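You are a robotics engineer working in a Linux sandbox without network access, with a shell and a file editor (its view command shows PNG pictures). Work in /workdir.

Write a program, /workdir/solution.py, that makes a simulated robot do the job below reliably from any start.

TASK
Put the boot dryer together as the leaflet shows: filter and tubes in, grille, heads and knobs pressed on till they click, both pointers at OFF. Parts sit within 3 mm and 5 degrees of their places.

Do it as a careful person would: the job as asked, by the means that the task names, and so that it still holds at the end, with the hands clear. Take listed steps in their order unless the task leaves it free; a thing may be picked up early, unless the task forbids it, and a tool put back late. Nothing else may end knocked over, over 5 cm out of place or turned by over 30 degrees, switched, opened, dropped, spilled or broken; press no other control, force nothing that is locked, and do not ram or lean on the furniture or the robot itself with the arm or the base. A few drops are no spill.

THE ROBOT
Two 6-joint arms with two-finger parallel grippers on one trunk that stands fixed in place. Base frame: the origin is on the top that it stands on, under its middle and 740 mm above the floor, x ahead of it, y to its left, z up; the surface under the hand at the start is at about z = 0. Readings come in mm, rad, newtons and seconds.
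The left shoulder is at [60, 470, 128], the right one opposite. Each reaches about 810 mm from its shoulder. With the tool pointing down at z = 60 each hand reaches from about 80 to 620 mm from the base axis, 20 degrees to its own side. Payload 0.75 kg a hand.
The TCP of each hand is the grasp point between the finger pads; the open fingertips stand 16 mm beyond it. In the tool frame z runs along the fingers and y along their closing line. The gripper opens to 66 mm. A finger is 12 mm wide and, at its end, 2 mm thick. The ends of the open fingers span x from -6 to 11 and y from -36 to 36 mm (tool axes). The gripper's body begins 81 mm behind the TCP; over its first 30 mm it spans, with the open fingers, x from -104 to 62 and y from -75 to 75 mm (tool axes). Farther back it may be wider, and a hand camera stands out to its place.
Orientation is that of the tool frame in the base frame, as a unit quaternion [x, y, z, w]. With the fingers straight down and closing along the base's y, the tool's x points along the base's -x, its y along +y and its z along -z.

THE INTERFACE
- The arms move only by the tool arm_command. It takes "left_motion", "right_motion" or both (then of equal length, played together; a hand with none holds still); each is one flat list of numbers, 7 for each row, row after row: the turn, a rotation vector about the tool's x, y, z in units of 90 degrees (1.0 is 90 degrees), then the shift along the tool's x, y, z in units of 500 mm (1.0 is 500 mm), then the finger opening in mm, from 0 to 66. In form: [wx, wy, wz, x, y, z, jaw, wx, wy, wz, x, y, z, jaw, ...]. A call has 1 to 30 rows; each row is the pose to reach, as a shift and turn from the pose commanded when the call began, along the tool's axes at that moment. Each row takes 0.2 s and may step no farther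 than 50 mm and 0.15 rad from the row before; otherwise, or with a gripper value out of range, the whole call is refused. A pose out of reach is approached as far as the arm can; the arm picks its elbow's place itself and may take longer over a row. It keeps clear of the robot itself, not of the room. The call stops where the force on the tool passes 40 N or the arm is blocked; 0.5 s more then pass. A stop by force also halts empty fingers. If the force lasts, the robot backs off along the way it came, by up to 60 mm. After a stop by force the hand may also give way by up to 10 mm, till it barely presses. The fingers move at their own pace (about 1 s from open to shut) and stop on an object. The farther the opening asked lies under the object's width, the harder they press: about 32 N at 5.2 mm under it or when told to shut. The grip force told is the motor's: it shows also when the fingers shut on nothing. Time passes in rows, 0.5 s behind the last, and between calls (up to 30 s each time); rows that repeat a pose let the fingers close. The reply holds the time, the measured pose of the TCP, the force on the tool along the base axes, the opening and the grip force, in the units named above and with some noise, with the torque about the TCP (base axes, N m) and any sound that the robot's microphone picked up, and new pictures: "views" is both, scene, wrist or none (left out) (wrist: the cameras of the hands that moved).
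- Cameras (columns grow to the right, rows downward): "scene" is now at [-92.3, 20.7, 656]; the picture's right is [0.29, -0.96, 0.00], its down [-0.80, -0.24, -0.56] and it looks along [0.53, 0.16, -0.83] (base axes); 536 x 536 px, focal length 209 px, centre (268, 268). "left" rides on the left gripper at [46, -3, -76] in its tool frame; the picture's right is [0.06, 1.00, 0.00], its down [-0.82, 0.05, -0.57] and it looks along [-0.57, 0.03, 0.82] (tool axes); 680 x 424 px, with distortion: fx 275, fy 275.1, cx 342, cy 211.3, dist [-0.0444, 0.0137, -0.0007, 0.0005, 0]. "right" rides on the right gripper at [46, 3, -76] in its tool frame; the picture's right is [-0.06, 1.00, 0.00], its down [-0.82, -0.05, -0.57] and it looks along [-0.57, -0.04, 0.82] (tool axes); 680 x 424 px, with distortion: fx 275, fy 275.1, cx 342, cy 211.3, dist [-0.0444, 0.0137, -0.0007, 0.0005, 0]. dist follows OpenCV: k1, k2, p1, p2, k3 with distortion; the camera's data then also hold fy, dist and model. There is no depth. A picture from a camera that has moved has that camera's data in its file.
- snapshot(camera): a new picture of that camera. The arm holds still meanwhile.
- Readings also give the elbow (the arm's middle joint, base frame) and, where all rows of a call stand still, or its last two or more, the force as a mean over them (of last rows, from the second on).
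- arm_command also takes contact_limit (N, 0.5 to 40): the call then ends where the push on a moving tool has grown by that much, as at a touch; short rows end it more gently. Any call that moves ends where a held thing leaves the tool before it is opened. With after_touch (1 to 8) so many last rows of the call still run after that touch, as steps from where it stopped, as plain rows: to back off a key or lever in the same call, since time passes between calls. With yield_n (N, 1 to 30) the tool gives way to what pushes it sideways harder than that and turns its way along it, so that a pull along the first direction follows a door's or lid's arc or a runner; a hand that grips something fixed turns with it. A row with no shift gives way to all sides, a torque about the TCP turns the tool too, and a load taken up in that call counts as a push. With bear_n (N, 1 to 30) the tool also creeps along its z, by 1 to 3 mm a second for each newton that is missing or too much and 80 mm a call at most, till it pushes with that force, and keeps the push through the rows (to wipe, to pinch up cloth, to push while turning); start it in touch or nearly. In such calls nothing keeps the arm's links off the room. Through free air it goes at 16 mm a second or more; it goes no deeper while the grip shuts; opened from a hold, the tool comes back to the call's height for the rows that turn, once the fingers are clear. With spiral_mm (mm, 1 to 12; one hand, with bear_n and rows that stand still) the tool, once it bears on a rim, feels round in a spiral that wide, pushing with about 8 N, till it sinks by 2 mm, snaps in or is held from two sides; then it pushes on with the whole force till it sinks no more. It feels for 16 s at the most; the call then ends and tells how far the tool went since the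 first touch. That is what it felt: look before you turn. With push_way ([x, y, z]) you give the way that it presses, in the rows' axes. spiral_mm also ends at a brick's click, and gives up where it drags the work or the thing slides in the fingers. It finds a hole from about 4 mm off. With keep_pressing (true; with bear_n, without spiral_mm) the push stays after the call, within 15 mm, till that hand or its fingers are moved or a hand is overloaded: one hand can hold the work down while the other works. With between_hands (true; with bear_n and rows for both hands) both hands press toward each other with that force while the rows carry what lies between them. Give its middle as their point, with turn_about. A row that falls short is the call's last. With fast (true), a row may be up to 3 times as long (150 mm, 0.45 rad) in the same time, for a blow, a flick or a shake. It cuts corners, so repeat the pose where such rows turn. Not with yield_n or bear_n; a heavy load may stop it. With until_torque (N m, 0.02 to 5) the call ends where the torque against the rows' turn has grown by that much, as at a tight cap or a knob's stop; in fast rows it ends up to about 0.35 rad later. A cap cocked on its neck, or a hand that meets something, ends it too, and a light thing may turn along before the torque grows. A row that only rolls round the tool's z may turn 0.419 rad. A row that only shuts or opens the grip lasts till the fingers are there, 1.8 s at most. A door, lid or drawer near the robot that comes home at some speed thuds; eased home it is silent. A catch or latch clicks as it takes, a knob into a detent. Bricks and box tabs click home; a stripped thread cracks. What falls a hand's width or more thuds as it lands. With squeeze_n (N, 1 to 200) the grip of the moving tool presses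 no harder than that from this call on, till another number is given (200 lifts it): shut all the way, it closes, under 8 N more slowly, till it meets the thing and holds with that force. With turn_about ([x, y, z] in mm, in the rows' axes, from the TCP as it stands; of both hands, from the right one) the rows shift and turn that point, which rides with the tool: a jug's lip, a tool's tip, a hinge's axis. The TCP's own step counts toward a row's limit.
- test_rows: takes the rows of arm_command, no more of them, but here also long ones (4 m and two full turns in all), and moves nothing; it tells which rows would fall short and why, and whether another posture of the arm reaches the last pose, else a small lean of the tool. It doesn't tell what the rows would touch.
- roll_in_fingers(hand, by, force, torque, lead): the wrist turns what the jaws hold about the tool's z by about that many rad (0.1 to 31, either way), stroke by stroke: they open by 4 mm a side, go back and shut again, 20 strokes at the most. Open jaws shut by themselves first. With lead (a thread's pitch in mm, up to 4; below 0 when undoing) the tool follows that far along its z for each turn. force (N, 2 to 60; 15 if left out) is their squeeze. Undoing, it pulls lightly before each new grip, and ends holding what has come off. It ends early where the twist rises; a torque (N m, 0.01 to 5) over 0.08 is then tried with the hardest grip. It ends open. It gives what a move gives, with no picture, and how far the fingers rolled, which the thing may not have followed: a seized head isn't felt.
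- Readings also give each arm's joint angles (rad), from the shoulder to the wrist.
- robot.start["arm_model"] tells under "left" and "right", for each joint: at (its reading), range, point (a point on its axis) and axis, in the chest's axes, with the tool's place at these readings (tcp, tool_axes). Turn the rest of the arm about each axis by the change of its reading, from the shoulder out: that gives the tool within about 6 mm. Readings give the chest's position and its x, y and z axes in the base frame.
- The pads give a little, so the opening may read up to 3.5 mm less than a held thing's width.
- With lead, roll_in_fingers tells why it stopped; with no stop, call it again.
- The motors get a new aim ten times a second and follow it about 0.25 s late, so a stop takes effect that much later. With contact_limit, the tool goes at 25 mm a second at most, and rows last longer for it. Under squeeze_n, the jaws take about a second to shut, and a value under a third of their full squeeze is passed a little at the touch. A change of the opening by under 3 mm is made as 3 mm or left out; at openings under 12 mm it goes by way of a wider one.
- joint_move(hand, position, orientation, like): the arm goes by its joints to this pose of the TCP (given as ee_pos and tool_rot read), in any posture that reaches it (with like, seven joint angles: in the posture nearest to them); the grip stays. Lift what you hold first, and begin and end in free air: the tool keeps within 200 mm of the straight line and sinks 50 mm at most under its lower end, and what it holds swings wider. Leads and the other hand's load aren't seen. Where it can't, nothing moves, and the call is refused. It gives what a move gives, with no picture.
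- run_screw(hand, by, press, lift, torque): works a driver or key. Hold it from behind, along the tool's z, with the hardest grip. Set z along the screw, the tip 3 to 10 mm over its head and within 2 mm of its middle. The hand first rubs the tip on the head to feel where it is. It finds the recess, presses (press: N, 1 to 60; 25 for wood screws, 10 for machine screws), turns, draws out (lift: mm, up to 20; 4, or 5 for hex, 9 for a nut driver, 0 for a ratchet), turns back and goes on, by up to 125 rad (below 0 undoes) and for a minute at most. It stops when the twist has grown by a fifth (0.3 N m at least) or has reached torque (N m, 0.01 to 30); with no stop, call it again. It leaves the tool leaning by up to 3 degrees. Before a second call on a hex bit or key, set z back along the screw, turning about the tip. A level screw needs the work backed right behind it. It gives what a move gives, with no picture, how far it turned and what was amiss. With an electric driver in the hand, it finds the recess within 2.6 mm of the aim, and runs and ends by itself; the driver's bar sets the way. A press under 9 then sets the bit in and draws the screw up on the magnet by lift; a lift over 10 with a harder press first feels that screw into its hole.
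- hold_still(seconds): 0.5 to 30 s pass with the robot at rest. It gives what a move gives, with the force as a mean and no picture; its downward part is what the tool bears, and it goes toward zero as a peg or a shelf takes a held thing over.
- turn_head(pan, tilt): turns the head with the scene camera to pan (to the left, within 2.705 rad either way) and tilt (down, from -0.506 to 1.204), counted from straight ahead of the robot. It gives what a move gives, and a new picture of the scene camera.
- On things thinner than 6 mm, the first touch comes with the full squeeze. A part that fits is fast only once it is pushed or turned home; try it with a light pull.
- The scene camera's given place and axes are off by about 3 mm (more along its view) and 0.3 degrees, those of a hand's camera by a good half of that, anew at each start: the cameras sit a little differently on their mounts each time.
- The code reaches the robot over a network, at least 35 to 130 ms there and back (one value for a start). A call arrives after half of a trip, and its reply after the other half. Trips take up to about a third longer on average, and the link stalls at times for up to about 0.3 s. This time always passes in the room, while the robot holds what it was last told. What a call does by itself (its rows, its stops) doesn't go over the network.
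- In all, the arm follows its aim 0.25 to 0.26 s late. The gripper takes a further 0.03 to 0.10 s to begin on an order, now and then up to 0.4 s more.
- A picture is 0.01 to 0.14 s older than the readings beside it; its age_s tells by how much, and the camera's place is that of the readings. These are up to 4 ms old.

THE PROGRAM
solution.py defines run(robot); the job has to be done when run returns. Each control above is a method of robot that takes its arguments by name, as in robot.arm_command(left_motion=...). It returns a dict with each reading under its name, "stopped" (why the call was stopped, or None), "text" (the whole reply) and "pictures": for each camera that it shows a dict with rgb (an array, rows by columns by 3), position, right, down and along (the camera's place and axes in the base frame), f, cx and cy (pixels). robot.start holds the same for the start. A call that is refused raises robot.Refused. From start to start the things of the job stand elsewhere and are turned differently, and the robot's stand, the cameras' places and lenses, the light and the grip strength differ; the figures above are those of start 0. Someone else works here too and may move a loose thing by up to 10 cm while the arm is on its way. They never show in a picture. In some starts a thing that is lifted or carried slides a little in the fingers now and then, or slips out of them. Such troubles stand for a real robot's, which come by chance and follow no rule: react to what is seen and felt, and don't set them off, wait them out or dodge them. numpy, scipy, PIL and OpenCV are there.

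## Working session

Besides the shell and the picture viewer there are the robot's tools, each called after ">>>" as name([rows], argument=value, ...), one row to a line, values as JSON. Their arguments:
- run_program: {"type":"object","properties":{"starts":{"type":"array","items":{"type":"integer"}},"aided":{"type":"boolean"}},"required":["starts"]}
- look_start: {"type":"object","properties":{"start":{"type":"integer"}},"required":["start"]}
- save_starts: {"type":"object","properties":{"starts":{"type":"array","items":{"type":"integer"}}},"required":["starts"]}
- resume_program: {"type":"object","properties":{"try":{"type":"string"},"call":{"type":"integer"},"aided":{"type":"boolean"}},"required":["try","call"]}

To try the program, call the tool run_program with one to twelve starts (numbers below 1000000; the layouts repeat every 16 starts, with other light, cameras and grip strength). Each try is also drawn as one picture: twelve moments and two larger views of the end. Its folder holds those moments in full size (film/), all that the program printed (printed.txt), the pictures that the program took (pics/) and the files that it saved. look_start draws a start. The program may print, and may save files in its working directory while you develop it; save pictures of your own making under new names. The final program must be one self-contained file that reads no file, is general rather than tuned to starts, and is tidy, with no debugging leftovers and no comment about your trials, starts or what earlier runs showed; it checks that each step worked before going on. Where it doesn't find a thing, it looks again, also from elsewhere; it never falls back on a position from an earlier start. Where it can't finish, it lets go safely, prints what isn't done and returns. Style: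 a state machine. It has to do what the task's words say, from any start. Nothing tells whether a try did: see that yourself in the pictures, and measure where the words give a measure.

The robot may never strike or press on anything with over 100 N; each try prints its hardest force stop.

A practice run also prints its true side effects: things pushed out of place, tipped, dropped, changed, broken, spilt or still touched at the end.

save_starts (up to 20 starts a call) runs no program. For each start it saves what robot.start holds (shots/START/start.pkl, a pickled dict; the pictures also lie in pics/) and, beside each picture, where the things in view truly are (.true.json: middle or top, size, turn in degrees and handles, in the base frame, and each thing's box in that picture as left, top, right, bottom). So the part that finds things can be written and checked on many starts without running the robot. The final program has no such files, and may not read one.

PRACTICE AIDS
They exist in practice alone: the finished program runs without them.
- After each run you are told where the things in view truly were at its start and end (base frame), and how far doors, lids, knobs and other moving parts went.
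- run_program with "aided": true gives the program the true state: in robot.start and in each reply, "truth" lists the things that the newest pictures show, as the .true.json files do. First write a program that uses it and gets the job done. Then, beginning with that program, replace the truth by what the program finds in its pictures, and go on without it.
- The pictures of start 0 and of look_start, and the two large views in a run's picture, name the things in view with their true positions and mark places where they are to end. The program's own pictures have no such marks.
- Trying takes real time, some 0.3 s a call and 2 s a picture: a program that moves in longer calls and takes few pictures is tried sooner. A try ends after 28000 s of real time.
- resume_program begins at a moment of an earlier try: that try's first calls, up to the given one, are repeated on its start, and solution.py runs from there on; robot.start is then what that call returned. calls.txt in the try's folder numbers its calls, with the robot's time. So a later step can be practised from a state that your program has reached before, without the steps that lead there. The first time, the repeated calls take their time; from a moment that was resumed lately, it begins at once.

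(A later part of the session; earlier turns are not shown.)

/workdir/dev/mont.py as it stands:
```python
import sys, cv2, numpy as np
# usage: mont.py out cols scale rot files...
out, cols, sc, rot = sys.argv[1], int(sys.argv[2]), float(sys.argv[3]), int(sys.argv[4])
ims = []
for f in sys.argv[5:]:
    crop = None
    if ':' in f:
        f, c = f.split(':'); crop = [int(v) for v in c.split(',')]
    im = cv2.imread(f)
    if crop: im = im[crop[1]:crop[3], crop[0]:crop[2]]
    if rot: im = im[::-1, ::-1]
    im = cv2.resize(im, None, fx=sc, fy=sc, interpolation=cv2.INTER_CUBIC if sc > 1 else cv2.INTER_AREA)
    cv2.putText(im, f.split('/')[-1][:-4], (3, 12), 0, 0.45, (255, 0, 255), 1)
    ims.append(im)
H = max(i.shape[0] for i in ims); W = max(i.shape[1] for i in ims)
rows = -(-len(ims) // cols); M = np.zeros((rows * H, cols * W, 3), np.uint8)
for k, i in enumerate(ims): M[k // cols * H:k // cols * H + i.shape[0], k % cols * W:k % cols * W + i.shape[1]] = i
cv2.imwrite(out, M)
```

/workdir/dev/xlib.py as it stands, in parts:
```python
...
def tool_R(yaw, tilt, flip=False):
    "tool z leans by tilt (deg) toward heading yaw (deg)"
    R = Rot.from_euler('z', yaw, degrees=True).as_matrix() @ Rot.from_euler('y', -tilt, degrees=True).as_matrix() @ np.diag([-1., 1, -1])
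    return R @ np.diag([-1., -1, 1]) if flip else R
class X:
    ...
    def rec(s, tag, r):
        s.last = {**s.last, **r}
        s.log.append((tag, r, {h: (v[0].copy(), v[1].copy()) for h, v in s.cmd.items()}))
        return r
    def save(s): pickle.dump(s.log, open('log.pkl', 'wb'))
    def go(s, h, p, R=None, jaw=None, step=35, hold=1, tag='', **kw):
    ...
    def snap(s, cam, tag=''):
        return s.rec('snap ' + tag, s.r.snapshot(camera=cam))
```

View /tmp/a.png

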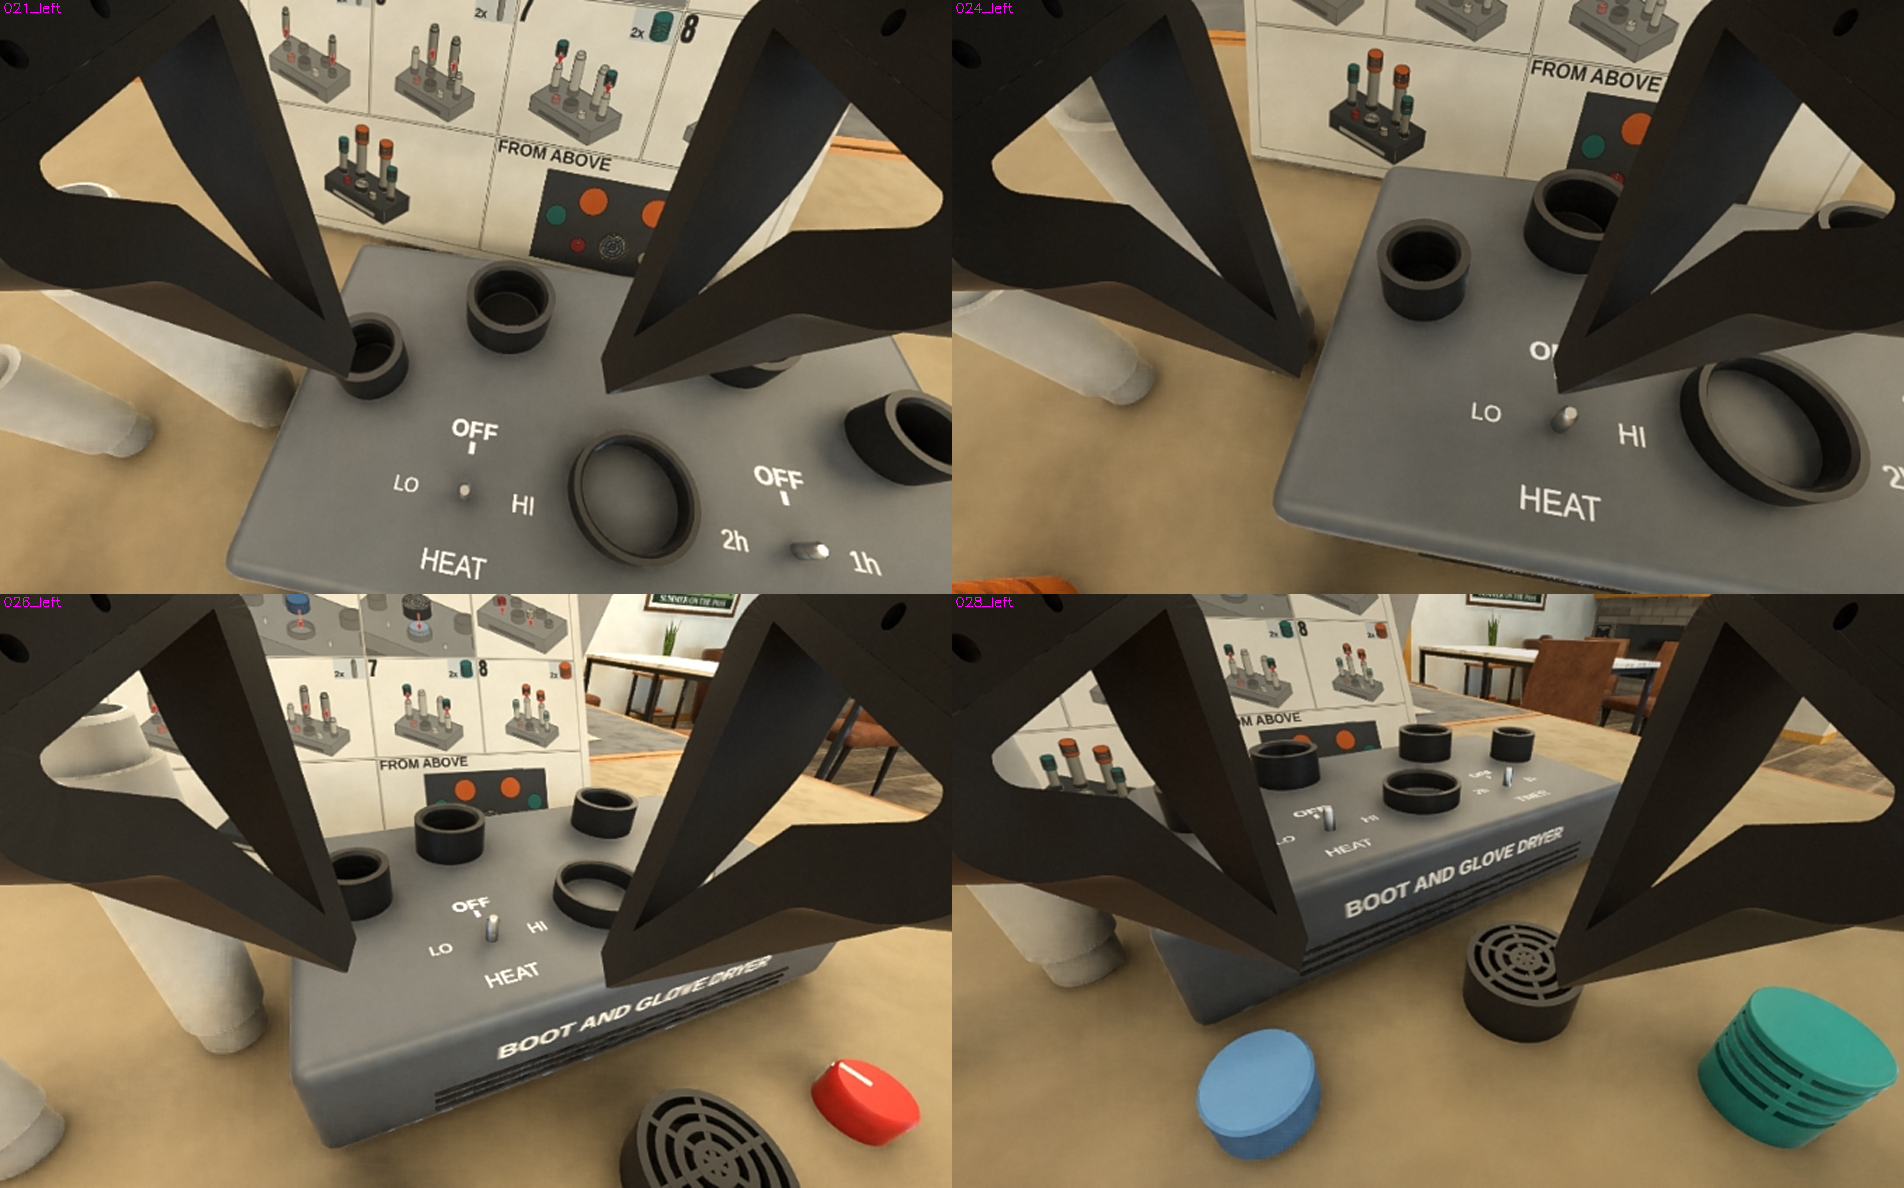

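```bash
cd /workdir
cat >> dev/xlib.py <<'EOF'

def rz(a): c, s = math.cos(a), math.sin(a); return np.array([[c, -s, 0], [s, c, 0], [0, 0, 1.]])
def ry(a): c, s = math.cos(a), math.sin(a); return np.array([[c, 0, s], [0, 1., 0], [-s, 0, c]])
SH = {'left': np.array([60., 470, 128]), 'right': np.array([60., -470, 128])}
SG = {'left': -1, 'right': 1}
UP = np.array([59.55, 0, 300.]); L1 = np.linalg.norm(UP); A1 = math.atan2(59.55, 300); L2 = 300.; L3 = 199.7
def fk(h, q):
    g = SG[h]; R = rz(g * q[0]) @ ry(q[1]); e = SH[h] + R @ UP
    R = R @ ry(q[2]); w = e + R[:, 2] * L2
    R = R @ rz(g * q[3]) @ ry(q[4]) @ rz(g * q[5])
    return w + R[:, 2] * L3, R
def ik(h, p, R):
    g = SG[h]; d = p - R[:, 2] * L3 - SH[h]; r = math.hypot(d[0], d[1]); D = np.linalg.norm(d)
    c = (D * D - L1 * L1 - L2 * L2) / (2 * L1 * L2)
    if abs(c) > 1: return None
    b = math.acos(c); hd = math.atan2(d[1], d[0])
    q1 = math.atan2(r, d[2]) - math.atan2(L2 * math.sin(b), L1 + L2 * c) - A1; q2 = b + A1
    M = (rz(hd) @ ry(q1 + q2)).T @ R
    return np.array([g * hd, q1, q2, g * math.atan2(M[1, 2], M[0, 2]), math.acos(np.clip(M[2, 2], -1, 1)), g * math.atan2(M[2, 1], -M[2, 0])])
def q6(r, h): return np.delete(np.array(r[h + '_joint angles']), 2)
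def okq(q): return q is not None and -1.7 < q[1] < 1.15 and 0.5 < q[2] < 2.8 and abs(q[3]) < 1.6 and 0.25 < q[4] < 2.1 and abs(q[5]) < 2.9
EOF
python3 - <<'EOF'
import sys; sys.path.insert(0,'/workdir/dev')
from xlib import *
log=pickle.load(open('/workdir/runs/003_start3/log.pkl','rb'))
for tag,r,cmd in log:
    if 'left_ee_pos' in r:
        q=q6(r,'left'); p,R=fk('left',q); M=Rot.from_quat(r['left_tool_rot']).as_matrix()
        qc=ik('left',*cmd['left'])
        print(p-r['left_ee_pos'], np.degrees(Rot.from_matrix(R@M.T).as_rotvec()), 1000*(ik('left',np.array(r['left_ee_pos']),M)-q), None if qc is None else 1000*(q-qc))
for i in range(16):
    s=pickle.load(open(f'/workdir/shots/{i}/start.pkl','rb'))
    o=[]
    for h in ('left','right'):
        m=s['arm_model'][h]; P=np.array(m['point']); q=np.delete(m['at'],2)
        p,R=fk(h,q); c=s['pictures'][h]
        o+=[p-s[h+'_ee_pos'], R.T@(c['position']-p), R.T@c['along']*100, R.T@c['right']*100]
    if i<4: print(i,*o, s['pictures']['left']['dist']*100,s['pictures']['left']['cx'],s['chest position'])
EOF
```

```text
[0.06 0.04 0.05] [ 0.01 -0.04  0.07] [-0.35  0.07 -0.02  1.06  0.2  -1.38] [ 1.65 -6.91 10.28 -2.29  8.07 -1.58]
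[-0.02  0.71  0.11] [ 0.04  0.05 -0.04] [ 1.34  1.13 -0.96 -0.91 -0.71  2.32] [-1.94 -0.67  3.77 -4.72  6.58 -6.78]
[ 0.37  0.05 -0.05] [ 0.03  0.05 -0.11] [ 0.87 -1.69  2.75 -1.51 -1.48  3.35] [-0.28  2.38 -4.21 -2.22 13.88 -2.68]
[0.16 0.12 0.08] [-0.   -0.   -0.05] [ 0.51 -0.09  0.45 -0.62  0.08  1.42] [  2.11  10.2  -19.85  -0.4   15.5  -11.88]
[-0.07 -0.22 -0.01] [ 0.04  0.11 -0.12] [ 0.21 -8.65 17.55 -1.79 -9.92  4.7 ] None
[ 0.06  0.03 -0.43] [ 0.12  0.06 -0.07] [ 0.05 -1.55  1.66  0.   -1.8   2.07] [ -73.18 -178.69  364.35  -29.45 -144.42   64.3 ]
[ 0.26  0.13 -0.3 ] [ 0.08  0.03 -0.09] [ 0.6  -1.03  0.76 -0.4  -0.29  2.7 ] [ -78.63 -111.45  209.97  -22.74  -73.01   34.71]
[-0.32 -0.52  0.68] [ 0.05  0.02 -0.1 ] [-1.32 -0.44  2.95  0.02 -2.9   1.76] [ -81.26 -136.93  254.42   -9.85  -85.92   36.64]
[ 0.41 -0.05  0.39] [ 0.04 -0.06 -0.02] [ 0.   -1.22  3.02  1.22 -1.49  0.64] [ -76.19 -153.83  264.51  -12.47  -97.07   22.86]
[-0.5  -0.23 -0.48] [-0.02  0.12 -0.07] [-0.35 -0.33 -1.06 -1.8   0.17  0.83] [ -68.07 -162.88  280.61  -12.   -112.32   16.93]
[ 0.28 -0.18  0.33] [-0.1  -0.01  0.01] [ 0.68  0.09  1.03 -1.12  0.19  0.82] [-68.06 -95.89 174.67 -12.   -59.37  22.94]
[-0.08 -0.38  0.8 ] [-0.05 -0.16 -0.06] [-1.6   1.24  0.59  2.48  0.11 -1.57] [-48.84 -86.76 131.16 -30.98 -18.97  58.72]
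[-0.56  0.2  -0.24] [0.1  0.15 0.02] [-0.45 -0.36  0.3  -2.52 -2.45  0.9 ] [-29.13 -76.03 115.25 -45.61  -5.86  91.41]
0 [-0.05  0.01  0.12] [ 46.88  -2.16 -75.05] [-57.34   3.36  81.86] [ 5.97 99.82  0.09] [-0.09  0.09  0.13] [ 46.7    3.14 -76.78] [-57.31  -3.58  81.88] [-6.14 99.81  0.06] [-4.44  1.37 -0.07  0.05  0.  ] 342.0 [-0.1, -0.0, 128.0]
1 [-0.09  0.04  0.  ] [ 47.11  -2.19 -75.14] [-57.33   3.4   81.86] [ 6.03 99.82  0.08] [-0.19  0.03  0.01] [ 46.6    3.01 -76.4 ] [-57.32  -3.54  81.87] [-6.03 99.82  0.09] [-4.44  1.37 -0.07  0.05  0.  ] 342.0 [0.1, -0.1, 128.0]
2 [-0.11  0.15  0.02] [ 46.38  -2.   -75.01] [-57.37   3.55  81.84] [ 6.25 99.8   0.06] [-0.04  0.05  0.02] [ 46.26   3.29 -76.86] [-57.37  -3.43  81.84] [-5.9  99.83  0.06] [-4.44  1.37 -0.07  0.05  0.  ] 342.0 [0.0, -0.1, 128.0]
3 [-0.03 -0.   -0.02] [ 47.15  -2.42 -75.06] [-57.5    3.36  81.76] [ 5.97 99.83  0.09] [-0.1  -0.08  0.09] [ 47.06   3.35 -76.64] [-57.48  -3.62  81.76] [-6.18 99.81  0.07] [-4.44  1.37 -0.07  0.05  0.  ] 342.0 [0.0, -0.0, 128.0]
```

```bash
cd /workdir; cat > dev/e2.py <<'EOF'
def run(robot):
    x = X(robot)
    T = {o['name']: o for o in robot.start['truth']}
    B = np.array(T['dryer base']['centre']); rng = np.random.default_rng(int(B[0]))
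    CAM = np.array([46, 0, -76.]); AL = np.array([-0.573, 0, 0.819])
    def goq(h, q, **kw):
        q0 = ik(h, *x.cmd[h]); a, A = x.cmd[h]
        n = 1
        while True:
            P = [fk(h, q0 + (q - q0) * k / n) for k in range(n + 1)]
            if all(np.linalg.norm(P[k + 1][0] - P[k][0]) < 35 and Rot.from_matrix(P[k][1].T @ P[k + 1][1]).magnitude() < 0.13 for k in range(n)): break
            n += 1
        P = P[1:] + [P[-1]] * 2
        while P:
            part, P = P[:30], P[30:]; a, A = x.cmd[h]; rows = []
            for p, Q in part: rows += list(Rot.from_matrix(A.T @ Q).as_rotvec() / (np.pi / 2)) + list(A.T @ (p - a) / 500) + [x.jaw[h]]
            r = robot.arm_command(**{h + '_motion': [float(v) for v in rows]}); x.cmd[h] = part[-1]; x.rec('goq', r)
            if r['stopped']: print(r['text'])
        print(h, 'dq', 1000 * (q - q0), 'err', 1000 * (q6(r, h) - q), r[h + '_contact_force'])
    for h in ('right', 'left'):
        n = 0
        home = ik(h, *x.cmd[h])
        while n < 16:
            p = np.array([rng.uniform(230, 470), B[1] + SG[h] * -rng.uniform(-60, 200 if h == 'right' else 110), rng.uniform(125, 260)])
            if h == 'left' and p[2] < 190 and p[1] > B[1] + 50: continue
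            R = tool_R(rng.uniform(-80, 80), rng.uniform(-10, 35))
            q = ik(h, p, R)
            if not okq(q): continue
            c = p + R @ CAM; d = B + [0, 0, 25] - c; d = R.T @ d / np.linalg.norm(d)
            if d @ np.array([-0.36, 0, 0.93]) < 0.93: continue
            if n == 0 and h == 'left': x.go(h, [330, 200, 280])
            goq(h, q); x.snap(h); n += 1
            if n == 3:
                for j in (54, 40, 30, 15, 0, 66):
                    x.go(h, x.cmd[h][0], jaw=j, hold=6); x.snap(h)
            if n == 5:
                for j in range(6):
                    for s in (1, 1, 1, 1, 1, 1, -1, -1, -1, -1, -1, -1):
                        q = q.copy(); q[j] += s * 0.005; goq(h, q)
        x.go(h, x.cmd[h][0] + [-40, -40 * SG[h], 70])
        goq(h, home)
    x.snap('scene')
    x.save()
EOF
cat dev/xlib.py dev/e2.py > solution.py
```

```text
(no output)
```

>>> run_program(starts=[3,12], aided=true)

```text
start 3: the program ran to its end; ended at 287 s after 238 calls; force stops 0; side effects: none; picture: runs/004_start3/film.png
truly, at the start (base frame, mm): dryer base middle [409.0, 42.0, 44.0], turned -90.0 degrees; air filter middle [273.0, 184.0, 11.0], turned 108.0 degrees; boot tube middle [197.0, 471.0, 83.0], turned -168.0 degrees; boot tube middle [403.0, 245.0, 83.0], turned -102.0 degrees; glove tube middle [293.0, 434.0, 55.0], turned 82.0 degrees; glove tube middle [366.0, 322.0, 55.0], turned -41.0 degrees; filter grille middle [257.0, 58.0, 14.0], turned 30.0 degrees; heat knob middle [254.0, -43.0, 11.0], turned -75.0 degrees; timer knob middle [202.0, -159.0, 11.0], turned -122.0 degrees; boot head middle [155.0, 211.0, 25.0], turned -72.0 degrees; boot head middle [254.0, 303.0, 25.0], turned -47.0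 degrees; glove head middle [172.0, -240.0, 23.0], turned -52.0 degrees; glove head middle [160.0, 13.0, 23.0], turned -77.0 degrees; leaflet middle [641.0, 123.0, 133.0], turned -96.0 degrees
truly, at the end (base frame, mm): dryer base middle [414.0, -19.0, 44.0], turned -89.0 degrees; air filter middle [273.0, 184.0, 11.0], turned 108.0 degrees; boot tube middle [197.0, 471.0, 83.0], turned -168.0 degrees; boot tube middle [403.0, 245.0, 83.0], turned -102.0 degrees; glove tube middle [293.0, 434.0, 55.0], turned 82.0 degrees; glove tube middle [366.0, 322.0, 55.0], turned -41.0 degrees; filter grille middle [257.0, 58.0, 14.0], turned 30.0 degrees; heat knob middle [254.0, -43.0, 11.0], turned -75.0 degrees; timer knob middle [202.0, -159.0, 11.0], turned -122.0 degrees; boot head middle [155.0, 211.0, 25.0], turned -72.0 degrees; boot head middle [254.0, 303.0, 25.0], turned -47.0 degrees; glove head middle [172.0, -240.0, 23.0], turned -52.0 degrees; glove head middle [160.0, 13.0, 23.0], turned -77.0 degrees; leaflet middle [641.0, 123.0, 133.0], turned -96.0 degrees
1.77 -11.07   1.88  -1.39] [1.0, -0.7, 1.2]
left dq [-0. -0.  0.  0.  0.  5.] err [  3.58  11.41   1.77 -14.07   1.88   3.61] [0.1, -1.5, 0.5]
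left dq [-0. -0.  0.  0.  0.  5.] err [  5.58   9.41   1.77 -11.07   1.88   3.61] [0.3, 0.5, -0.5]
left dq [-0. -0.  0.  0.  0. -5.] err [  5.58   9.41   1.77 -13.07   3.88   8.61] [-0.1, 0.6, -1.5]
left dq [-0. -0.  0.  0.  0. -5.] err [  5.58   9.41   1.77 -13.07   3.88   6.61] [0.1, -0.9, 0.6]
left dq [-0. -0.  0.  0.  0. -5.] err [  5.58   9.41   1.77 -13.07   3.88  11.61] [0.9, -1.6, -0.4]
left dq [-0. -0.  0.  0.  0. -5.] err [  5.58   9.41   1.77 -13.07   3.88  13.61] [0.7, -0.6, 0.6]
left dq [-0. -0.  0.  0.  0. -5.] err [  5.58   9.41   1.77 -13.07   3.88  14.61] [0.2, -1.7, 0.1]
left dq [-0. -0.  0.  0.  0. -5.] err [  5.58   9.41   3.77 -13.07   3.88   7.61] [-0.2, -0.6, 0.3]
left dq [ 252.88  297.21 -462.16 -104.85  299.31  234.05] err [ 4.7   0.2  14.93 -7.22 -4.43 -3.44] [-0.5, 6.5, -3.5]
left dq [-379.47  169.57 -133.56  338.68    5.85  178.87] err [  0.17   3.62   0.49 -13.9    5.72  -9.31] [-4.4, 6.9, -3.6]
left dq [ -146.18  -310.42   255.64   218.88    84.73 -1507.37] err [  8.35  24.04  -9.15 -11.78   0.99   4.06] [3.3, -3.3, -0.4]
left dq [ 142.86  114.2  -189.46  129.95  -49.88 1884.54] err [  1.49   0.84   7.32 -12.73   1.87  -0.47] [-2.1, 5.8, -3.1]
left dq [ -141.4    331.01  -389.37   -70.72   170.96 -1056.41] err [  2.89  11.83 -18.32  -8.01   8.91   4.93] [3.0, -3.5, 2.9]
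left dq [ 160.75 -219.92  196.18   21.02   24.92  104.8 ] err [  4.14  37.75 -19.5  -15.03   8.98  -1.87] [5.5, -9.2, 3.9]
left dq [  80.97  -52.83  541.8  -509.92 -714.75  104.85] err [-0.83 27.57 -4.3  -9.11  4.73 -1.72] [4.0, -7.2, 0.4]
left dq [  81.06 -368.91  440.63   76.31 -278.93 -451.12] err [  1.11  28.48  -9.94 -17.42   9.66  12.4 ] [2.3, -4.8, 1.4]
left dq [ -451.04   606.44 -1197.26   522.75   944.87  1045.04] err [  4.15  10.04 -15.68 -15.17  10.79   1.36] [-7.1, 6.3, -3.1]
left dq [   98.47  -357.62   817.55     2.89  -727.17 -2358.04] err [ -0.31  27.67 -13.24 -13.06   9.96   9.39] [3.4, -4.9, 0.0]
left dq [ 123.29   48.82  -46.33 -220.68  148.71  805.08] err [  0.4    0.85   4.09 -10.38   2.25  -0.69] [-3.9, 4.6, -1.7]
 left t=283.9 cmd [312.13 106.1  224.68] err [ 3.07 -3.   -8.08] [ 1.04  0.07 -0.02] F [4.2, -5.2, 0.9] q [0.986, 0.206, 0.0, 1.347, -0.052, 1.452, 0.269] gap 65.9 0.0 None
left dq [-861.25 -218.88   47.61   38.93  335.6  -147.77] err [-3.11 13.54 -7.59  4.32 -3.93 -1.62] [3.5, -0.7, 1.3]

start 12: the program ran to its end; ended at 284 s after 238 calls; force stops 0; side effects: none; picture: runs/004_start12/film.png
truly, at the start (base frame, mm): dryer base middle [403.0, 96.0, 44.0], turned -95.0 degrees; air filter middle [240.0, 314.0, 11.0], turned -125.0 degrees; boot tube middle [353.0, 488.0, 83.0], turned 89.0 degrees; boot tube middle [363.0, 372.0, 83.0], turned 179.0 degrees; glove tube middle [249.0, 434.0, 55.0], turned 59.0 degrees; glove tube middle [395.0, 303.0, 55.0], turned -60.0 degrees; filter grille middle [221.0, 23.0, 14.0], turned -174.0 degrees; heat knob middle [254.0, -57.0, 11.0], turned -79.0 degrees; timer knob middle [201.0, -166.0, 11.0], turned -8.0 degrees; boot head middle [159.0, 192.0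, 25.0], turned -106.0 degrees; boot head middle [165.0, 367.0, 25.0], turned 157.0 degrees; glove head middle [291.0, -165.0, 23.0], turned -143.0 degrees; glove head middle [118.0, -1.0, 23.0], turned 138.0 degrees; leaflet middle [626.0, 99.0, 133.0], turned -91.0 degrees
truly, at the end (base frame, mm): dryer base middle [403.0, 96.0, 44.0], turned -95.0 degrees; air filter middle [240.0, 314.0, 11.0], turned -125.0 degrees; boot tube middle [353.0, 488.0, 83.0], turned 89.0 degrees; boot tube middle [363.0, 372.0, 83.0], turned 179.0 degrees; glove tube middle [249.0, 434.0, 55.0], turned 59.0 degrees; glove tube middle [395.0, 303.0, 55.0], turned -60.0 degrees; filter grille middle [221.0, 23.0, 14.0], turned -174.0 degrees; heat knob middle [254.0, -57.0, 11.0], turned -79.0 degrees; timer knob middle [201.0, -166.0, 11.0], turned -8.0 degrees; boot head middle [159.0, 192.0, 25.0], turned -106.0 degrees; boot head middle [165.0, 367.0, 25.0], turned 157.0 degrees; glove head middle [291.0, -165.0, 23.0], turned -143.0 degrees; glove head middle [118.0, -1.0, 23.0], turned 138.0 degrees; leaflet middle [626.0, 99.0, 133.0], turned -91.0 degrees
 [-0.7, 2.8, -2.3]
left dq [ 0. -0.  0.  0. -0.  5.] err [  0.44  17.23 -11.14  -9.72   2.48  -9.57] [1.4, -3.2, 0.8]
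left dq [ 0. -0.  0.  0. -0.  5.] err [  0.44  17.23 -11.14  -9.72   2.48 -11.57] [2.1, -3.1, 0.2]
left dq [ 0. -0.  0.  0. -0.  5.] err [ 0.44 17.23 -9.14 -9.72  2.48 -4.57] [2.8, -4.9, 0.4]
left dq [ 0. -0.  0.  0. -0. -5.] err [ 0.44 16.23 -9.14 -7.72  2.48  0.43] [2.4, -4.5, 0.8]
left dq [ 0. -0.  0.  0. -0. -5.] err [  0.44  16.23  -9.14 -11.72   2.48   0.43] [0.6, -0.7, -0.9]
left dq [ 0. -0.  0.  0. -0. -5.] err [ 0.44 16.23 -2.14 -7.72  0.48  0.43] [1.3, -2.9, 0.0]
left dq [ 0. -0.  0.  0. -0. -5.] err [ 0.44 16.23 -2.14 -9.72  0.48  1.43] [1.7, -2.2, 1.1]
left dq [ 0. -0.  0.  0. -0. -5.] err [ 0.44 16.23 -2.14 -9.72  0.48  6.43] [1.1, -3.4, 0.6]
left dq [ 0. -0.  0.  0. -0. -5.] err [ 0.44 16.23 -2.14 -5.72  0.48  3.43] [-0.7, -0.1, -0.9]
left dq [ 134.81 -189.07   67.99  -99.19   12.59 -398.28] err [  1.64  30.29 -12.14  -8.54   3.89   3.72] [2.7, -7.7, 1.7]
left dq [-237.1     2.33   72.89  157.3  -318.04 -767.98] err [-0.26 22.96  1.97 -9.84  2.92 -0.3 ] [2.9, -4.0, 0.6]
left dq [-345.42 -128.44   40.93  352.39  215.88  148.36] err [ -1.84  30.4  -22.96  -8.23   7.04  -6.66] [5.6, -4.2, 2.3]
left dq [ 416.88 -171.25  647.35 -564.26 -809.68 -296.84] err [-3.72 20.65 -0.31  1.03  4.72 -2.82] [3.8, -4.5, 0.5]
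left dq [ 113.13  164.34 -372.91    5.54  466.23  488.99] err [ 3.15 -0.69 11.6  -9.51 -0.51  3.19] [-1.5, 5.1, -2.7]
left dq [ -501.89  -217.42   381.48   695.27  -593.64 -2068.94] err [  3.04  24.73 -12.88  -8.78  12.14   1.13] [3.8, -4.1, 0.1]
left dq [ 362.77  488.48 -741.73 -629.93  881.9  2553.15] err [-0.73  0.26  1.85 -4.84  1.24 -4.02] [-4.3, 6.5, -2.0]
left dq [  58.34 -300.09  263.22  184.78 -130.85 -449.26] err [  0.93  26.35 -12.37  -8.62   8.09   5.25] [3.8, -6.5, 1.7]
left dq [-184.88  172.77  -50.34   94.76 -192.88 -788.91] err [ 0.82  0.58 -5.03 -5.37 11.96 -1.84] [-2.6, 3.8, -0.4]
left dq [ -89.89 -177.73   26.98   99.24  -10.71 -874.07] err [  1.71  26.3  -13.    -6.61  12.67  -0.77] [4.9, -6.0, 1.8]
left dq [ 270.02  279.4  -212.22 -507.63  268.56 1880.  ] err [-0.3   1.91  2.22 -4.99  0.11 -2.77] [-3.6, 6.8, -2.5]
 left t=280.7 cmd [334.45  99.64 230.31] err [  1.95  -2.64 -10.01] [0.95 0.02 0.2 ] F [3.5, -6.3, 1.7] q [1.131, 0.443, 0.0, 1.054, -0.485, 1.768, 1.758] gap 66.0 0.2 None
left dq [ -870.55  -531.45   483.13   479.95   -46.18 -1491.4 ] err [-2.92 11.34 -9.78 -1.21  7.22 -6.8 ] [2.6, -2.1, 3.0]
```

```bash
ls /workdir/runs
```

```text
002_start1
003_start3
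004_start12
004_start3
```

```bash
cd /workdir; python3 - <<'EOF'
import sys; sys.path.insert(0,'/workdir/dev')
from xlib import *
log=pickle.load(open('runs/004_start3/log.pkl','rb'))
prev=None
for i,(tag,r,cmd) in enumerate(log):
    b=[o for o in r.get('truth',[]) if o['name']=='dryer base']
    if b and (b[0]['centre'],b[0]['yaw'])!=prev:
        prev=(b[0]['centre'],b[0]['yaw']); print(i,tag,prev,r.get('clock'),r.get('right_ee_pos'),r.get('left_ee_pos'),r.get('right_contact_force'))
print([ (i,r['right_ee_pos']) for i,(t,r,c) in enumerate(log[:8]) if 'right_ee_pos' in r])
print(set(k for t,r,c in log for k in r))
EOF
sed -n 11,85p runs/004_start12/printed.txt | cut -c1-140 | awk 'NR<=76' | sed 's/right dq//; s/-0\. / 0. /g'
```

```text
0 goq ([409.0, 42.0, 44.0], -90.0) 5.0 [241.5, 13.1, 253.7] [397.1, 429.1, 290.8] [-1.5, -7.5, -2.1]
119 goq ([414.0, -19.0, 44.0], -89.0) 145.8 [399.5, -470.3, 282.4] [328.5, 52.2, 134.1] [4.3, 0.7, 2.2]
[(0, [241.5, 13.1, 253.7]), (2, [345.8, 26.0, 150.8]), (4, [326.1, -3.6, 220.3]), (6, [325.7, -3.7, 221.3])]
{'clock', 'right_moment', 'stopped', 'left_moment', 'taken', 'truth', 'left_tool_rot', 'left_mean force', 'right_tool_rot', 'right_joint angles', "right joints allow a turn about the tool's z of", 'left_gripper_force', 'left_contact_force', 'right_gripper_force', 'left_finger_gap', 'right_finger_gap', 'left_elbow', 'right_ee_pos', 'pictures', 'left_ee_pos', 'chest position', 'right_elbow', 'right_contact_force', 'text', 'head pan, tilt', 'chest axes', 'left_joint angles', "left joints allow a turn about the tool's z of", 'right_mean force'}
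 [ -40.14 -148.29  314.16 -101.2  -103.44  195.12] err [ 0.63 17.01  9.61 -9.7  -1.21 -5.77] [1.9, 5.0, 0.7]
 [ 5.  0.  0.  0.  0.  0.] err [  0.63  17.01   9.61 -16.7   -1.21   6.23] [0.5, 3.8, 0.0]
 [ 5.  0.  0.  0.  0.  0.] err [  2.63  15.01   9.61 -20.7    2.79   6.23] [0.8, 1.9, -1.3]
 [ 5.  0.  0.  0.  0.  0.] err [  1.63  15.01   9.61 -20.7    2.79  12.23] [0.9, 1.3, -1.8]
 [ 5.  0.  0.  0.  0. -0.] err [ -2.37  15.01   9.61 -16.7    2.79   8.23] [0.4, 1.3, -0.4]
 [ 5.  0.  0.  0.  0.  0.] err [ -2.37  15.01   9.61 -16.7    0.79   8.23] [0.9, 2.0, -1.1]
 [ 5.  0.  0.  0.  0.  0.] err [ -0.37  15.01   9.61 -16.7    0.79   8.23] [1.6, 1.0, -0.4]
 [-5.  0.  0.  0.  0. -0.] err [  1.63  15.01   9.61 -13.7   -1.21   1.23] [1.0, 0.9, 0.2]
 [-5.  0.  0.  0.  0.  0.] err [  4.63  15.01   6.61 -16.7    5.79   6.23] [-1.0, -2.4, -2.0]
 [-5.  0.  0.  0.  0.  0.] err [  4.63  13.01   6.61 -16.7    5.79   6.23] [-0.1, 0.7, -0.2]
 [-5.  0.  0.  0.  0. -0.] err [  0.63  13.01   6.61 -13.7    5.79  -0.77] [0.3, 0.8, 0.0]
 [-5.  0.  0.  0.  0.  0.] err [  2.63  13.01   6.61 -13.7    3.79   1.23] [1.5, 0.6, -1.1]
 [-5.  0.  0.  0.  0.  0.] err [  3.63  13.01   6.61 -13.7    2.79  -0.77] [0.1, 0.9, -0.8]
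 [ 0.  5.  0.  0.  0.  0.] err [  3.63   8.01   6.61 -22.7    2.79  15.23] [0.3, 0.2, 1.1]
 [ 0.  5.  0.  0.  0. -0.] err [  3.63   3.01   6.61 -18.7    2.79   5.23] [-0.7, -1.2, -0.5]
 [ 0.  5.  0.  0.  0. -0.] err [  3.63  -1.99   6.61 -18.7    0.79   5.23] [-0.4, -0.7, 0.6]
 [ 0.  5.  0.  0.  0. -0.] err [  3.63   2.01   6.61 -13.7    0.79   1.23] [-1.3, -2.8, 0.5]
 [ 0.  5.  0.  0.  0.  0.] err [  3.63   1.01   6.61 -13.7    0.79   1.23] [0.1, -1.1, 1.5]
 [ 0.  5.  0.  0.  0. -0.] err [  2.63   1.01   6.61 -13.7   -1.21   1.23] [-0.8, 0.4, 1.7]
 [ 0. -5.  0.  0.  0.  0.] err [  2.63   6.01   6.61 -13.7   -1.21   1.23] [-0.8, -1.2, -1.1]
 [ 0. -5.  0.  0.  0. -0.] err [  2.63  11.01   4.61 -13.7    7.79  -0.77] [-0.4, -2.5, -1.5]
 [ 0. -5.  0.  0.  0.  0.] err [  3.63  16.01   4.61 -15.7    7.79  10.23] [0.8, -1.1, -1.3]
 [ 0. -5.  0.  0.  0. -0.] err [  3.63  19.01   4.61 -20.7    7.79  12.23] [1.0, 1.4, -0.8]
 [ 0. -5.  0.  0.  0. -0.] err [  3.63  24.01   4.61 -20.7    7.79  12.23] [0.0, 1.2, -1.6]
 [ 0. -5.  0.  0.  0. -0.] err [  3.63  24.01   4.61 -16.7    5.79   3.23] [0.2, 3.0, -1.0]
 [0. 0. 5. 0. 0. 0.] err [  3.63  20.01   3.61 -15.7    0.79   1.23] [2.4, 4.0, 0.7]
 [ 0.  0.  5.  0.  0. -0.] err [  5.63  19.01   1.61 -25.7    2.79  17.23] [1.1, 3.1, -0.8]
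 [ 0.  0.  5.  0.  0. -0.] err [  2.63  19.01  -3.39 -11.7    5.79  -1.77] [1.0, 3.8, -0.1]
 [0. 0. 5. 0. 0. 0.] err [  2.63  19.01  -1.39 -11.7    3.79  -1.77] [1.8, 3.8, 0.1]
 [ 0.  0.  5.  0.  0.  0.] err [  2.63  19.01   0.61 -22.7    3.79  15.23] [1.3, 3.0, 0.8]
 [0. 0. 5. 0. 0. 0.] err [ 0.63 17.01 -0.39 -9.7   2.79 -3.77] [0.8, 3.9, -0.6]
 [ 0.  0. -5.  0.  0.  0.] err [ 0.63 17.01  4.61 -8.7   5.79 -3.77] [0.5, 1.7, -1.2]
 [ 0.  0. -5.  0.  0.  0.] err [  0.63  17.01   7.61 -15.7    3.79  -0.77] [0.5, 0.9, -1.7]
 [ 0.  0. -5.  0.  0.  0.] err [  0.63  17.01   8.61 -15.7    5.79  -0.77] [0.6, -0.4, -1.8]
 [ 0.  0. -5.  0.  0.  0.] err [  0.63  17.01  12.61 -15.7    2.79   1.23] [0.4, 0.3, -1.4]
 [ 0.  0. -5.  0.  0. -0.] err [  0.63  15.01   8.61 -15.7    3.79   1.23] [-0.5, -1.1, -2.1]
 [ 0.  0. -5.  0.  0. -0.] err [  3.63  15.01   8.61 -20.7    3.79   6.23] [-0.8, 0.7, -2.0]
 [ 0.  0.  0.  5.  0.  0.] err [  3.63  15.01   8.61 -25.7    3.79   6.23] [-0.5, -0.5, -0.6]
 [ 0.  0.  0.  5.  0.  0.] err [  2.63  15.01   8.61 -12.7    3.79  -0.77] [-0.8, 0.8, -0.2]
 [ 0.  0.  0.  5.  0.  0.] err [  2.63  15.01   8.61 -17.7    0.79  -0.77] [0.8, 1.6, 0.3]
 [ 0.  0.  0.  5.  0.  0.] err [  2.63  15.01   8.61 -19.7    2.79   8.23] [0.2, 0.1, -0.7]
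 [ 0.  0.  0.  5.  0.  0.] err [  3.63  15.01   6.61 -24.7    3.79  12.23] [0.2, -0.2, -1.6]
 [ 0.  0.  0.  5.  0.  0.] err [  3.63  15.01   6.61 -20.7    3.79  10.23] [-0.1, 0.0, -1.3]
 [ 0.  0.  0. -5.  0.  0.] err [  3.63  13.01   6.61 -14.7    3.79   6.23] [-0.7, 1.2, -1.1]
 [ 0.  0.  0. -5.  0.  0.] err [  3.63  13.01   6.61 -17.7    3.79   8.23] [0.0, -0.2, -0.8]
 [ 0.  0.  0. -5.  0.  0.] err [  3.63  13.01   6.61 -12.7    3.79   8.23] [0.2, 0.0, -0.4]
 [ 0.  0.  0. -5.  0.  0.] err [  3.63  13.01   4.61 -19.7    3.79  13.23] [0.7, 0.9, -0.2]
 [ 0.  0.  0. -5.  0.  0.] err [  3.63  13.01   4.61 -13.7    3.79   3.23] [-0.1, 0.5, -1.0]
 [ 0.  0.  0. -5.  0.  0.] err [  3.63  13.01   4.61 -20.7    5.79   8.23] [1.8, 1.3, 0.0]
 [ 0.  0.  0.  0.  5.  0.] err [  3.63  13.01   4.61 -22.7    0.79   8.23] [-0.1, 1.2, -0.4]
 [ 0.  0.  0.  0.  5.  0.] err [  3.63  13.01   4.61 -16.7   -0.21   5.23] [-0.4, 0.0, -0.7]
 [ 0.  0.  0.  0.  5.  0.] err [  5.63  13.01   4.61 -20.7    8.79  12.23] [-0.4, -0.6, -1.4]
 [ 0.  0.  0.  0.  5. -0.] err [  5.63  12.01   4.61 -20.7    3.79  12.23] [0.8, 0.9, 0.9]
 [ 0.  0.  0.  0.  5.  0.] err [  5.63  12.01   4.61 -16.7   -0.21  10.23] [0.9, 1.4, -0.4]
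 [ 0.  0.  0.  0.  5.  0.] err [  5.63  12.01   4.61 -16.7    7.79  10.23] [1.7, 1.0, -0.5]
 [ 0.  0.  0.  0. -5.  0.] err [  5.63  12.01   4.61 -16.7   12.79  10.23] [0.3, -0.2, 0.2]
 [ 0.  0.  0.  0. -5.  0.] err [  5.63  12.01   4.61 -16.7   15.79  10.23] [-0.1, -0.4, -0.3]
 [ 0.  0.  0.  0. -5.  0.] err [  5.63  12.01   4.61 -23.7   11.79  15.23] [0.3, 0.7, -0.6]
 [ 0.  0.  0.  0. -5. -0.] err [  3.63  12.01   4.61 -16.7   11.79   3.23] [0.9, 0.2, -0.7]
 [ 0.  0.  0.  0. -5.  0.] err [  3.63  12.01   2.61 -16.7   12.79   3.23] [-0.2, 0.1, -1.2]
 [ 0.  0.  0.  0. -5.  0.] err [  3.63  12.01   2.61 -16.7   16.79   3.23] [-0.1, -1.1, -0.2]
 [ 0.  0.  0.  0.  0.  5.] err [  3.63  12.01   2.61 -20.7    9.79  10.23] [0.1, 0.4, -0.2]
 [ 0.  0.  0.  0.  0.  5.] err [  3.63  12.01   2.61 -20.7    9.79   5.23] [1.0, 0.9, 1.7]
 [ 0.  0.  0.  0.  0.  5.] err [  5.63  12.01   2.61 -25.7    2.79  17.23] [0.4, 1.7, 1.1]
 [ 0.  0.  0.  0.  0.  5.] err [  5.63  12.01   2.61 -20.7    2.79   9.23] [-0.2, 0.5, -1.3]
 [ 0.  0.  0.  0.  0.  5.] err [  5.63  12.01   2.61 -20.7    2.79   4.23] [0.9, -0.1, -0.3]
 [ 0.  0.  0.  0.  0.  5.] err [  5.63  12.01   2.61 -20.7    3.79   6.23] [0.2, -1.2, -1.0]
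 [ 0.  0.  0.  0.  0. -5.] err [  5.63  12.01   2.61 -20.7    3.79  11.23] [0.5, 0.3, 0.7]
 [ 0.  0.  0.  0.  0. -5.] err [  5.63  12.01   2.61 -20.7    2.79   9.23] [0.6, 2.4, 1.1]
 [ 0.  0.  0.  0.  0. -5.] err [  5.63  12.01   4.61 -20.7    0.79  14.23] [0.5, 2.8, 1.4]
 [ 0.  0.  0.  0.  0. -5.] err [  5.63  10.01   4.61 -22.7    2.79  14.23] [0.4, -0.1, -0.4]
 [ 0.  0.  0.  0.  0. -5.] err [  5.63  10.01   4.61 -22.7    2.79  19.23] [0.6, -0.9, -0.7]
 [ 0.  0.  0.  0.  0. -5.] err [  5.63  10.01   4.61 -22.7    2.79  19.23] [-0.1, 0.0, -1.2]
 [ -325.08   705.76 -1180.49   272.79   862.88  -834.24] err [  2.71   9.25  -2.9  -19.5   -0.09   1.47] [-5.9, -6.2, -3.1]
 [ 313.61 -327.07  519.71 -399.31 -472.96 1145.39] err [ 3.1  31.32 -1.61 -9.19  6.87 -5.92] [2.4, 6.2, 1.6]
```

```bash
cd /workdir; python3 - <<'EOF'
import sys; sys.path.insert(0,'/workdir/dev')
from xlib import *
log=pickle.load(open('runs/004_start12/log.pkl','rb'))
k=0
for i,(tag,r,cmd) in enumerate(log[:96]):
    if 'right_ee_pos' in r and (i<22 or 32<=i<48 or i>82):
        p=np.array(r['right_ee_pos']);M=Rot.from_quat(r['right_tool_rot']).as_matrix()
        print(i,r['clock'],p-cmd['right'][0],np.degrees(Rot.from_matrix(M@cmd['right'][1].T).as_rotvec()),r['right_joint angles'],r['left_joint angles'][4:],r['right_finger_gap'])
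EOF
```

```text
0 4.4 [-1.22 -2.38 -2.87] [-1.33  0.1  -0.  ] [0.89, 0.473, 0.0, 0.974, 0.136, 1.241, -0.318] [0.0, 1.73, 0.258] 66.0
2 6.4 [ -0.91   2.78 -13.33] [-1.59 -0.24  0.33] [1.218, 0.41, 0.0, 1.175, -0.202, 1.286, 0.581] [0.0, 1.73, 0.258] 66.0
4 7.9 [ 1.08 -2.02 -3.54] [-0.9  -0.62 -0.07] [1.105, 0.522, 0.0, 0.92, -0.112, 1.466, 0.375] [0.0, 1.73, 0.258] 66.0
6 10.1 [ 0.18 -1.62 -3.24] [-0.88 -0.36 -0.04] [1.105, 0.524, 0.0, 0.916, -0.108, 1.47, 0.375] [0.0, 1.73, 0.258] 54.0
8 12.4 [ 0.48 -0.92 -2.84] [-1.16 -0.21 -0.21] [1.105, 0.534, 0.0, 0.899, -0.108, 1.484, 0.375] [0.0, 1.73, 0.258] 40.0
10 14.7 [ 0.78 -0.52 -5.24] [-1.07 -0.19 -0.05] [1.105, 0.534, 0.0, 0.906, -0.108, 1.475, 0.375] [0.0, 1.728, 0.258] 30.0
12 16.9 [ 0.78 -0.42 -5.24] [-1.07 -0.19 -0.05] [1.105, 0.534, 0.0, 0.906, -0.108, 1.475, 0.375] [0.0, 1.728, 0.258] 15.2
14 19.1 [ 0.78 -0.32 -5.24] [-1.03 -0.3  -0.05] [1.105, 0.534, 0.0, 0.906, -0.108, 1.475, 0.375] [0.0, 1.728, 0.258] 0.0
16 22.0 [ 0.78 -0.22 -5.44] [-1.03 -0.3  -0.05] [1.105, 0.534, 0.0, 0.906, -0.108, 1.473, 0.375] [0.0, 1.728, 0.258] 66.0
18 23.8 [  1.13   1.37 -14.19] [-1.9  -0.15 -0.12] [1.237, 0.178, 0.0, 1.496, -0.11, 0.899, 0.168] [0.0, 1.728, 0.258] 66.0
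20 25.5 [  0.35  -1.52 -10.95] [-1.6  -0.08  0.39] [1.194, 0.021, 0.0, 1.82, -0.202, 0.787, 0.349] [0.0, 1.728, 0.258] 66.0
32 38.4 [ 0.62 -1.78 -8.85] [-1.55 -0.18  0.09] [1.201, 0.017, 0.0, 1.817, -0.206, 0.792, 0.356] [0.0, 1.728, 0.258] 66.0
33 39.6 [-0.05 -0.72 -8.75] [-1.37 -0.21  0.29] [1.197, 0.017, 0.0, 1.817, -0.206, 0.791, 0.354] [0.0, 1.728, 0.258] 66.0
34 40.7 [ 0.85 -1.69 -5.88] [-1.12 -0.5  -0.28] [1.197, 0.017, 0.0, 1.817, -0.215, 0.791, 0.37] [0.0, 1.728, 0.258] 66.0
35 41.9 [ 0.34 -1.85 -3.7 ] [-0.94 -0.72  0.21] [1.197, 0.017, 0.0, 1.817, -0.211, 0.791, 0.36] [0.0, 1.73, 0.258] 66.0
36 43.0 [ 0.35 -1.99 -1.62] [-0.67 -0.82  0.21] [1.197, 0.017, 0.0, 1.817, -0.211, 0.789, 0.36] [0.0, 1.73, 0.258] 66.0
37 44.2 [-0.25 -1.53 -3.34] [-0.77 -0.46  0.21] [1.197, 0.026, 0.0, 1.817, -0.206, 0.789, 0.356] [0.0, 1.73, 0.258] 66.0
38 45.4 [-0.13 -1.45 -2.86] [-0.73 -0.43  0.31] [1.197, 0.03, 0.0, 1.817, -0.206, 0.789, 0.356] [0.0, 1.73, 0.258] 66.0
39 46.5 [-0.02 -1.46 -2.38] [-0.56 -0.58  0.28] [1.196, 0.035, 0.0, 1.817, -0.206, 0.787, 0.356] [0.0, 1.73, 0.258] 66.0
40 47.7 [ 0.07 -1.25 -4.76] [-0.83 -0.48  0.28] [1.196, 0.035, 0.0, 1.817, -0.206, 0.787, 0.356] [0.0, 1.73, 0.258] 66.0
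41 48.9 [-0.15 -2.13 -7.44] [-1.53 -0.31  0.27] [1.196, 0.035, 0.0, 1.815, -0.206, 0.796, 0.354] [0.0, 1.73, 0.258] 66.0
42 50.1 [ 0.15 -1.89 -9.42] [-1.66  0.05 -0.18] [1.197, 0.035, 0.0, 1.815, -0.208, 0.796, 0.365] [0.0, 1.73, 0.258] 66.0
43 51.2 [  1.04  -1.85 -11.2 ] [-1.93 -0.09 -0.24] [1.197, 0.033, 0.0, 1.815, -0.213, 0.796, 0.367] [0.0, 1.73, 0.258] 66.0
44 52.4 [  1.05  -1.49 -13.18] [-2.12 -0.07 -0.35] [1.197, 0.033, 0.0, 1.815, -0.213, 0.796, 0.367] [0.0, 1.73, 0.258] 66.0
45 53.5 [  0.75  -1.02 -12.85] [-2.11 -0.05  0.26] [1.197, 0.028, 0.0, 1.815, -0.209, 0.794, 0.358] [0.0, 1.73, 0.258] 66.0
46 54.7 [  0.8   -0.3  -10.19] [-1.53 -0.28  0.34] [1.197, 0.024, 0.0, 1.819, -0.208, 0.789, 0.356] [0.0, 1.731, 0.258] 66.0
47 55.9 [ 1.35 -0.16 -9.12] [-1.39 -0.35 -0.26] [1.199, 0.023, 0.0, 1.822, -0.218, 0.791, 0.372] [0.0, 1.731, 0.258] 66.0
83 97.7 [ 0.25 -1.72 -7.05] [-1.51 -0.44  0.1 ] [1.197, 0.016, 0.0, 1.813, -0.213, 0.798, 0.37] [0.002, 1.731, 0.258] 66.0
84 98.8 [ 1.05 -0.62 -5.95] [-1.08 -0.51 -0.15] [1.199, 0.016, 0.0, 1.813, -0.218, 0.791, 0.387] [0.002, 1.731, 0.258] 66.0
85 100.0 [ 0.45 -0.42 -6.25] [-1.09 -0.47  0.04] [1.199, 0.016, 0.0, 1.813, -0.213, 0.791, 0.384] [0.002, 1.731, 0.258] 66.0
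86 101.2 [ 0.45 -0.42 -6.25] [-1.18 -0.59  0.28] [1.199, 0.016, 0.0, 1.813, -0.213, 0.791, 0.384] [0.002, 1.731, 0.258] 66.0
87 102.3 [ 0.35 -0.72 -6.35] [-1.27 -0.51  0.15] [1.199, 0.016, 0.0, 1.813, -0.213, 0.792, 0.391] [0.002, 1.731, 0.258] 66.0
88 103.5 [ 0.35 -0.72 -6.25] [-1.18 -0.39 -0.09] [1.199, 0.016, 0.0, 1.813, -0.213, 0.792, 0.391] [0.002, 1.731, 0.258] 66.0
89 104.7 [ 0.45 -0.22 -5.95] [-1.12 -0.48  0.14] [1.199, 0.016, 0.0, 1.813, -0.213, 0.791, 0.384] [0.002, 1.731, 0.258] 66.0
90 105.8 [ 0.45 -0.32 -6.05] [-1.03 -0.36 -0.1 ] [1.199, 0.016, 0.0, 1.815, -0.213, 0.789, 0.384] [0.002, 1.731, 0.258] 66.0
91 107.0 [ 0.55 -0.42 -6.05] [-1.03 -0.45 -0.14] [1.199, 0.014, 0.0, 1.815, -0.215, 0.791, 0.379] [0.002, 1.731, 0.258] 66.0
92 108.2 [ 0.55 -0.52 -6.05] [-0.94 -0.33 -0.39] [1.199, 0.014, 0.0, 1.815, -0.215, 0.791, 0.379] [0.002, 1.731, 0.258] 66.0
93 109.3 [ 0.65 -0.52 -5.95] [-0.96 -0.42 -0.33] [1.199, 0.014, 0.0, 1.815, -0.215, 0.791, 0.374] [0.002, 1.731, 0.258] 66.0
94 111.7 [ 2.53 -0.89 -4.28] [-0.95 -0.73 -0.23] [0.871, 0.719, 0.0, 0.627, 0.061, 1.651, -0.478] [0.002, 1.731, 0.258] 66.0
```

```bash
cd /workdir; ls runs/004_start12/pics/*right.png | tr '\n' ' ' | sed 's#runs/004_start12/pics/##g'; P=runs/004_start12/pics; F=$(ls $P/*right.png | sed -n '4,9p'); python3 dev/mont.py /tmp/a.png 2 1.2 0 $F
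```

```text
000_right.png 002_right.png 005_right.png 007_right.png 009_right.png 012_right.png 014_right.png 016_right.png 019_right.png 021_right.png 023_right.png 026_right.png 114_right.png 117_right.png 119_right.png 121_right.png 123_right.png 126_right.png 128_right.png 130_right.png 132_right.png 135_right.png 137_right.png 
```

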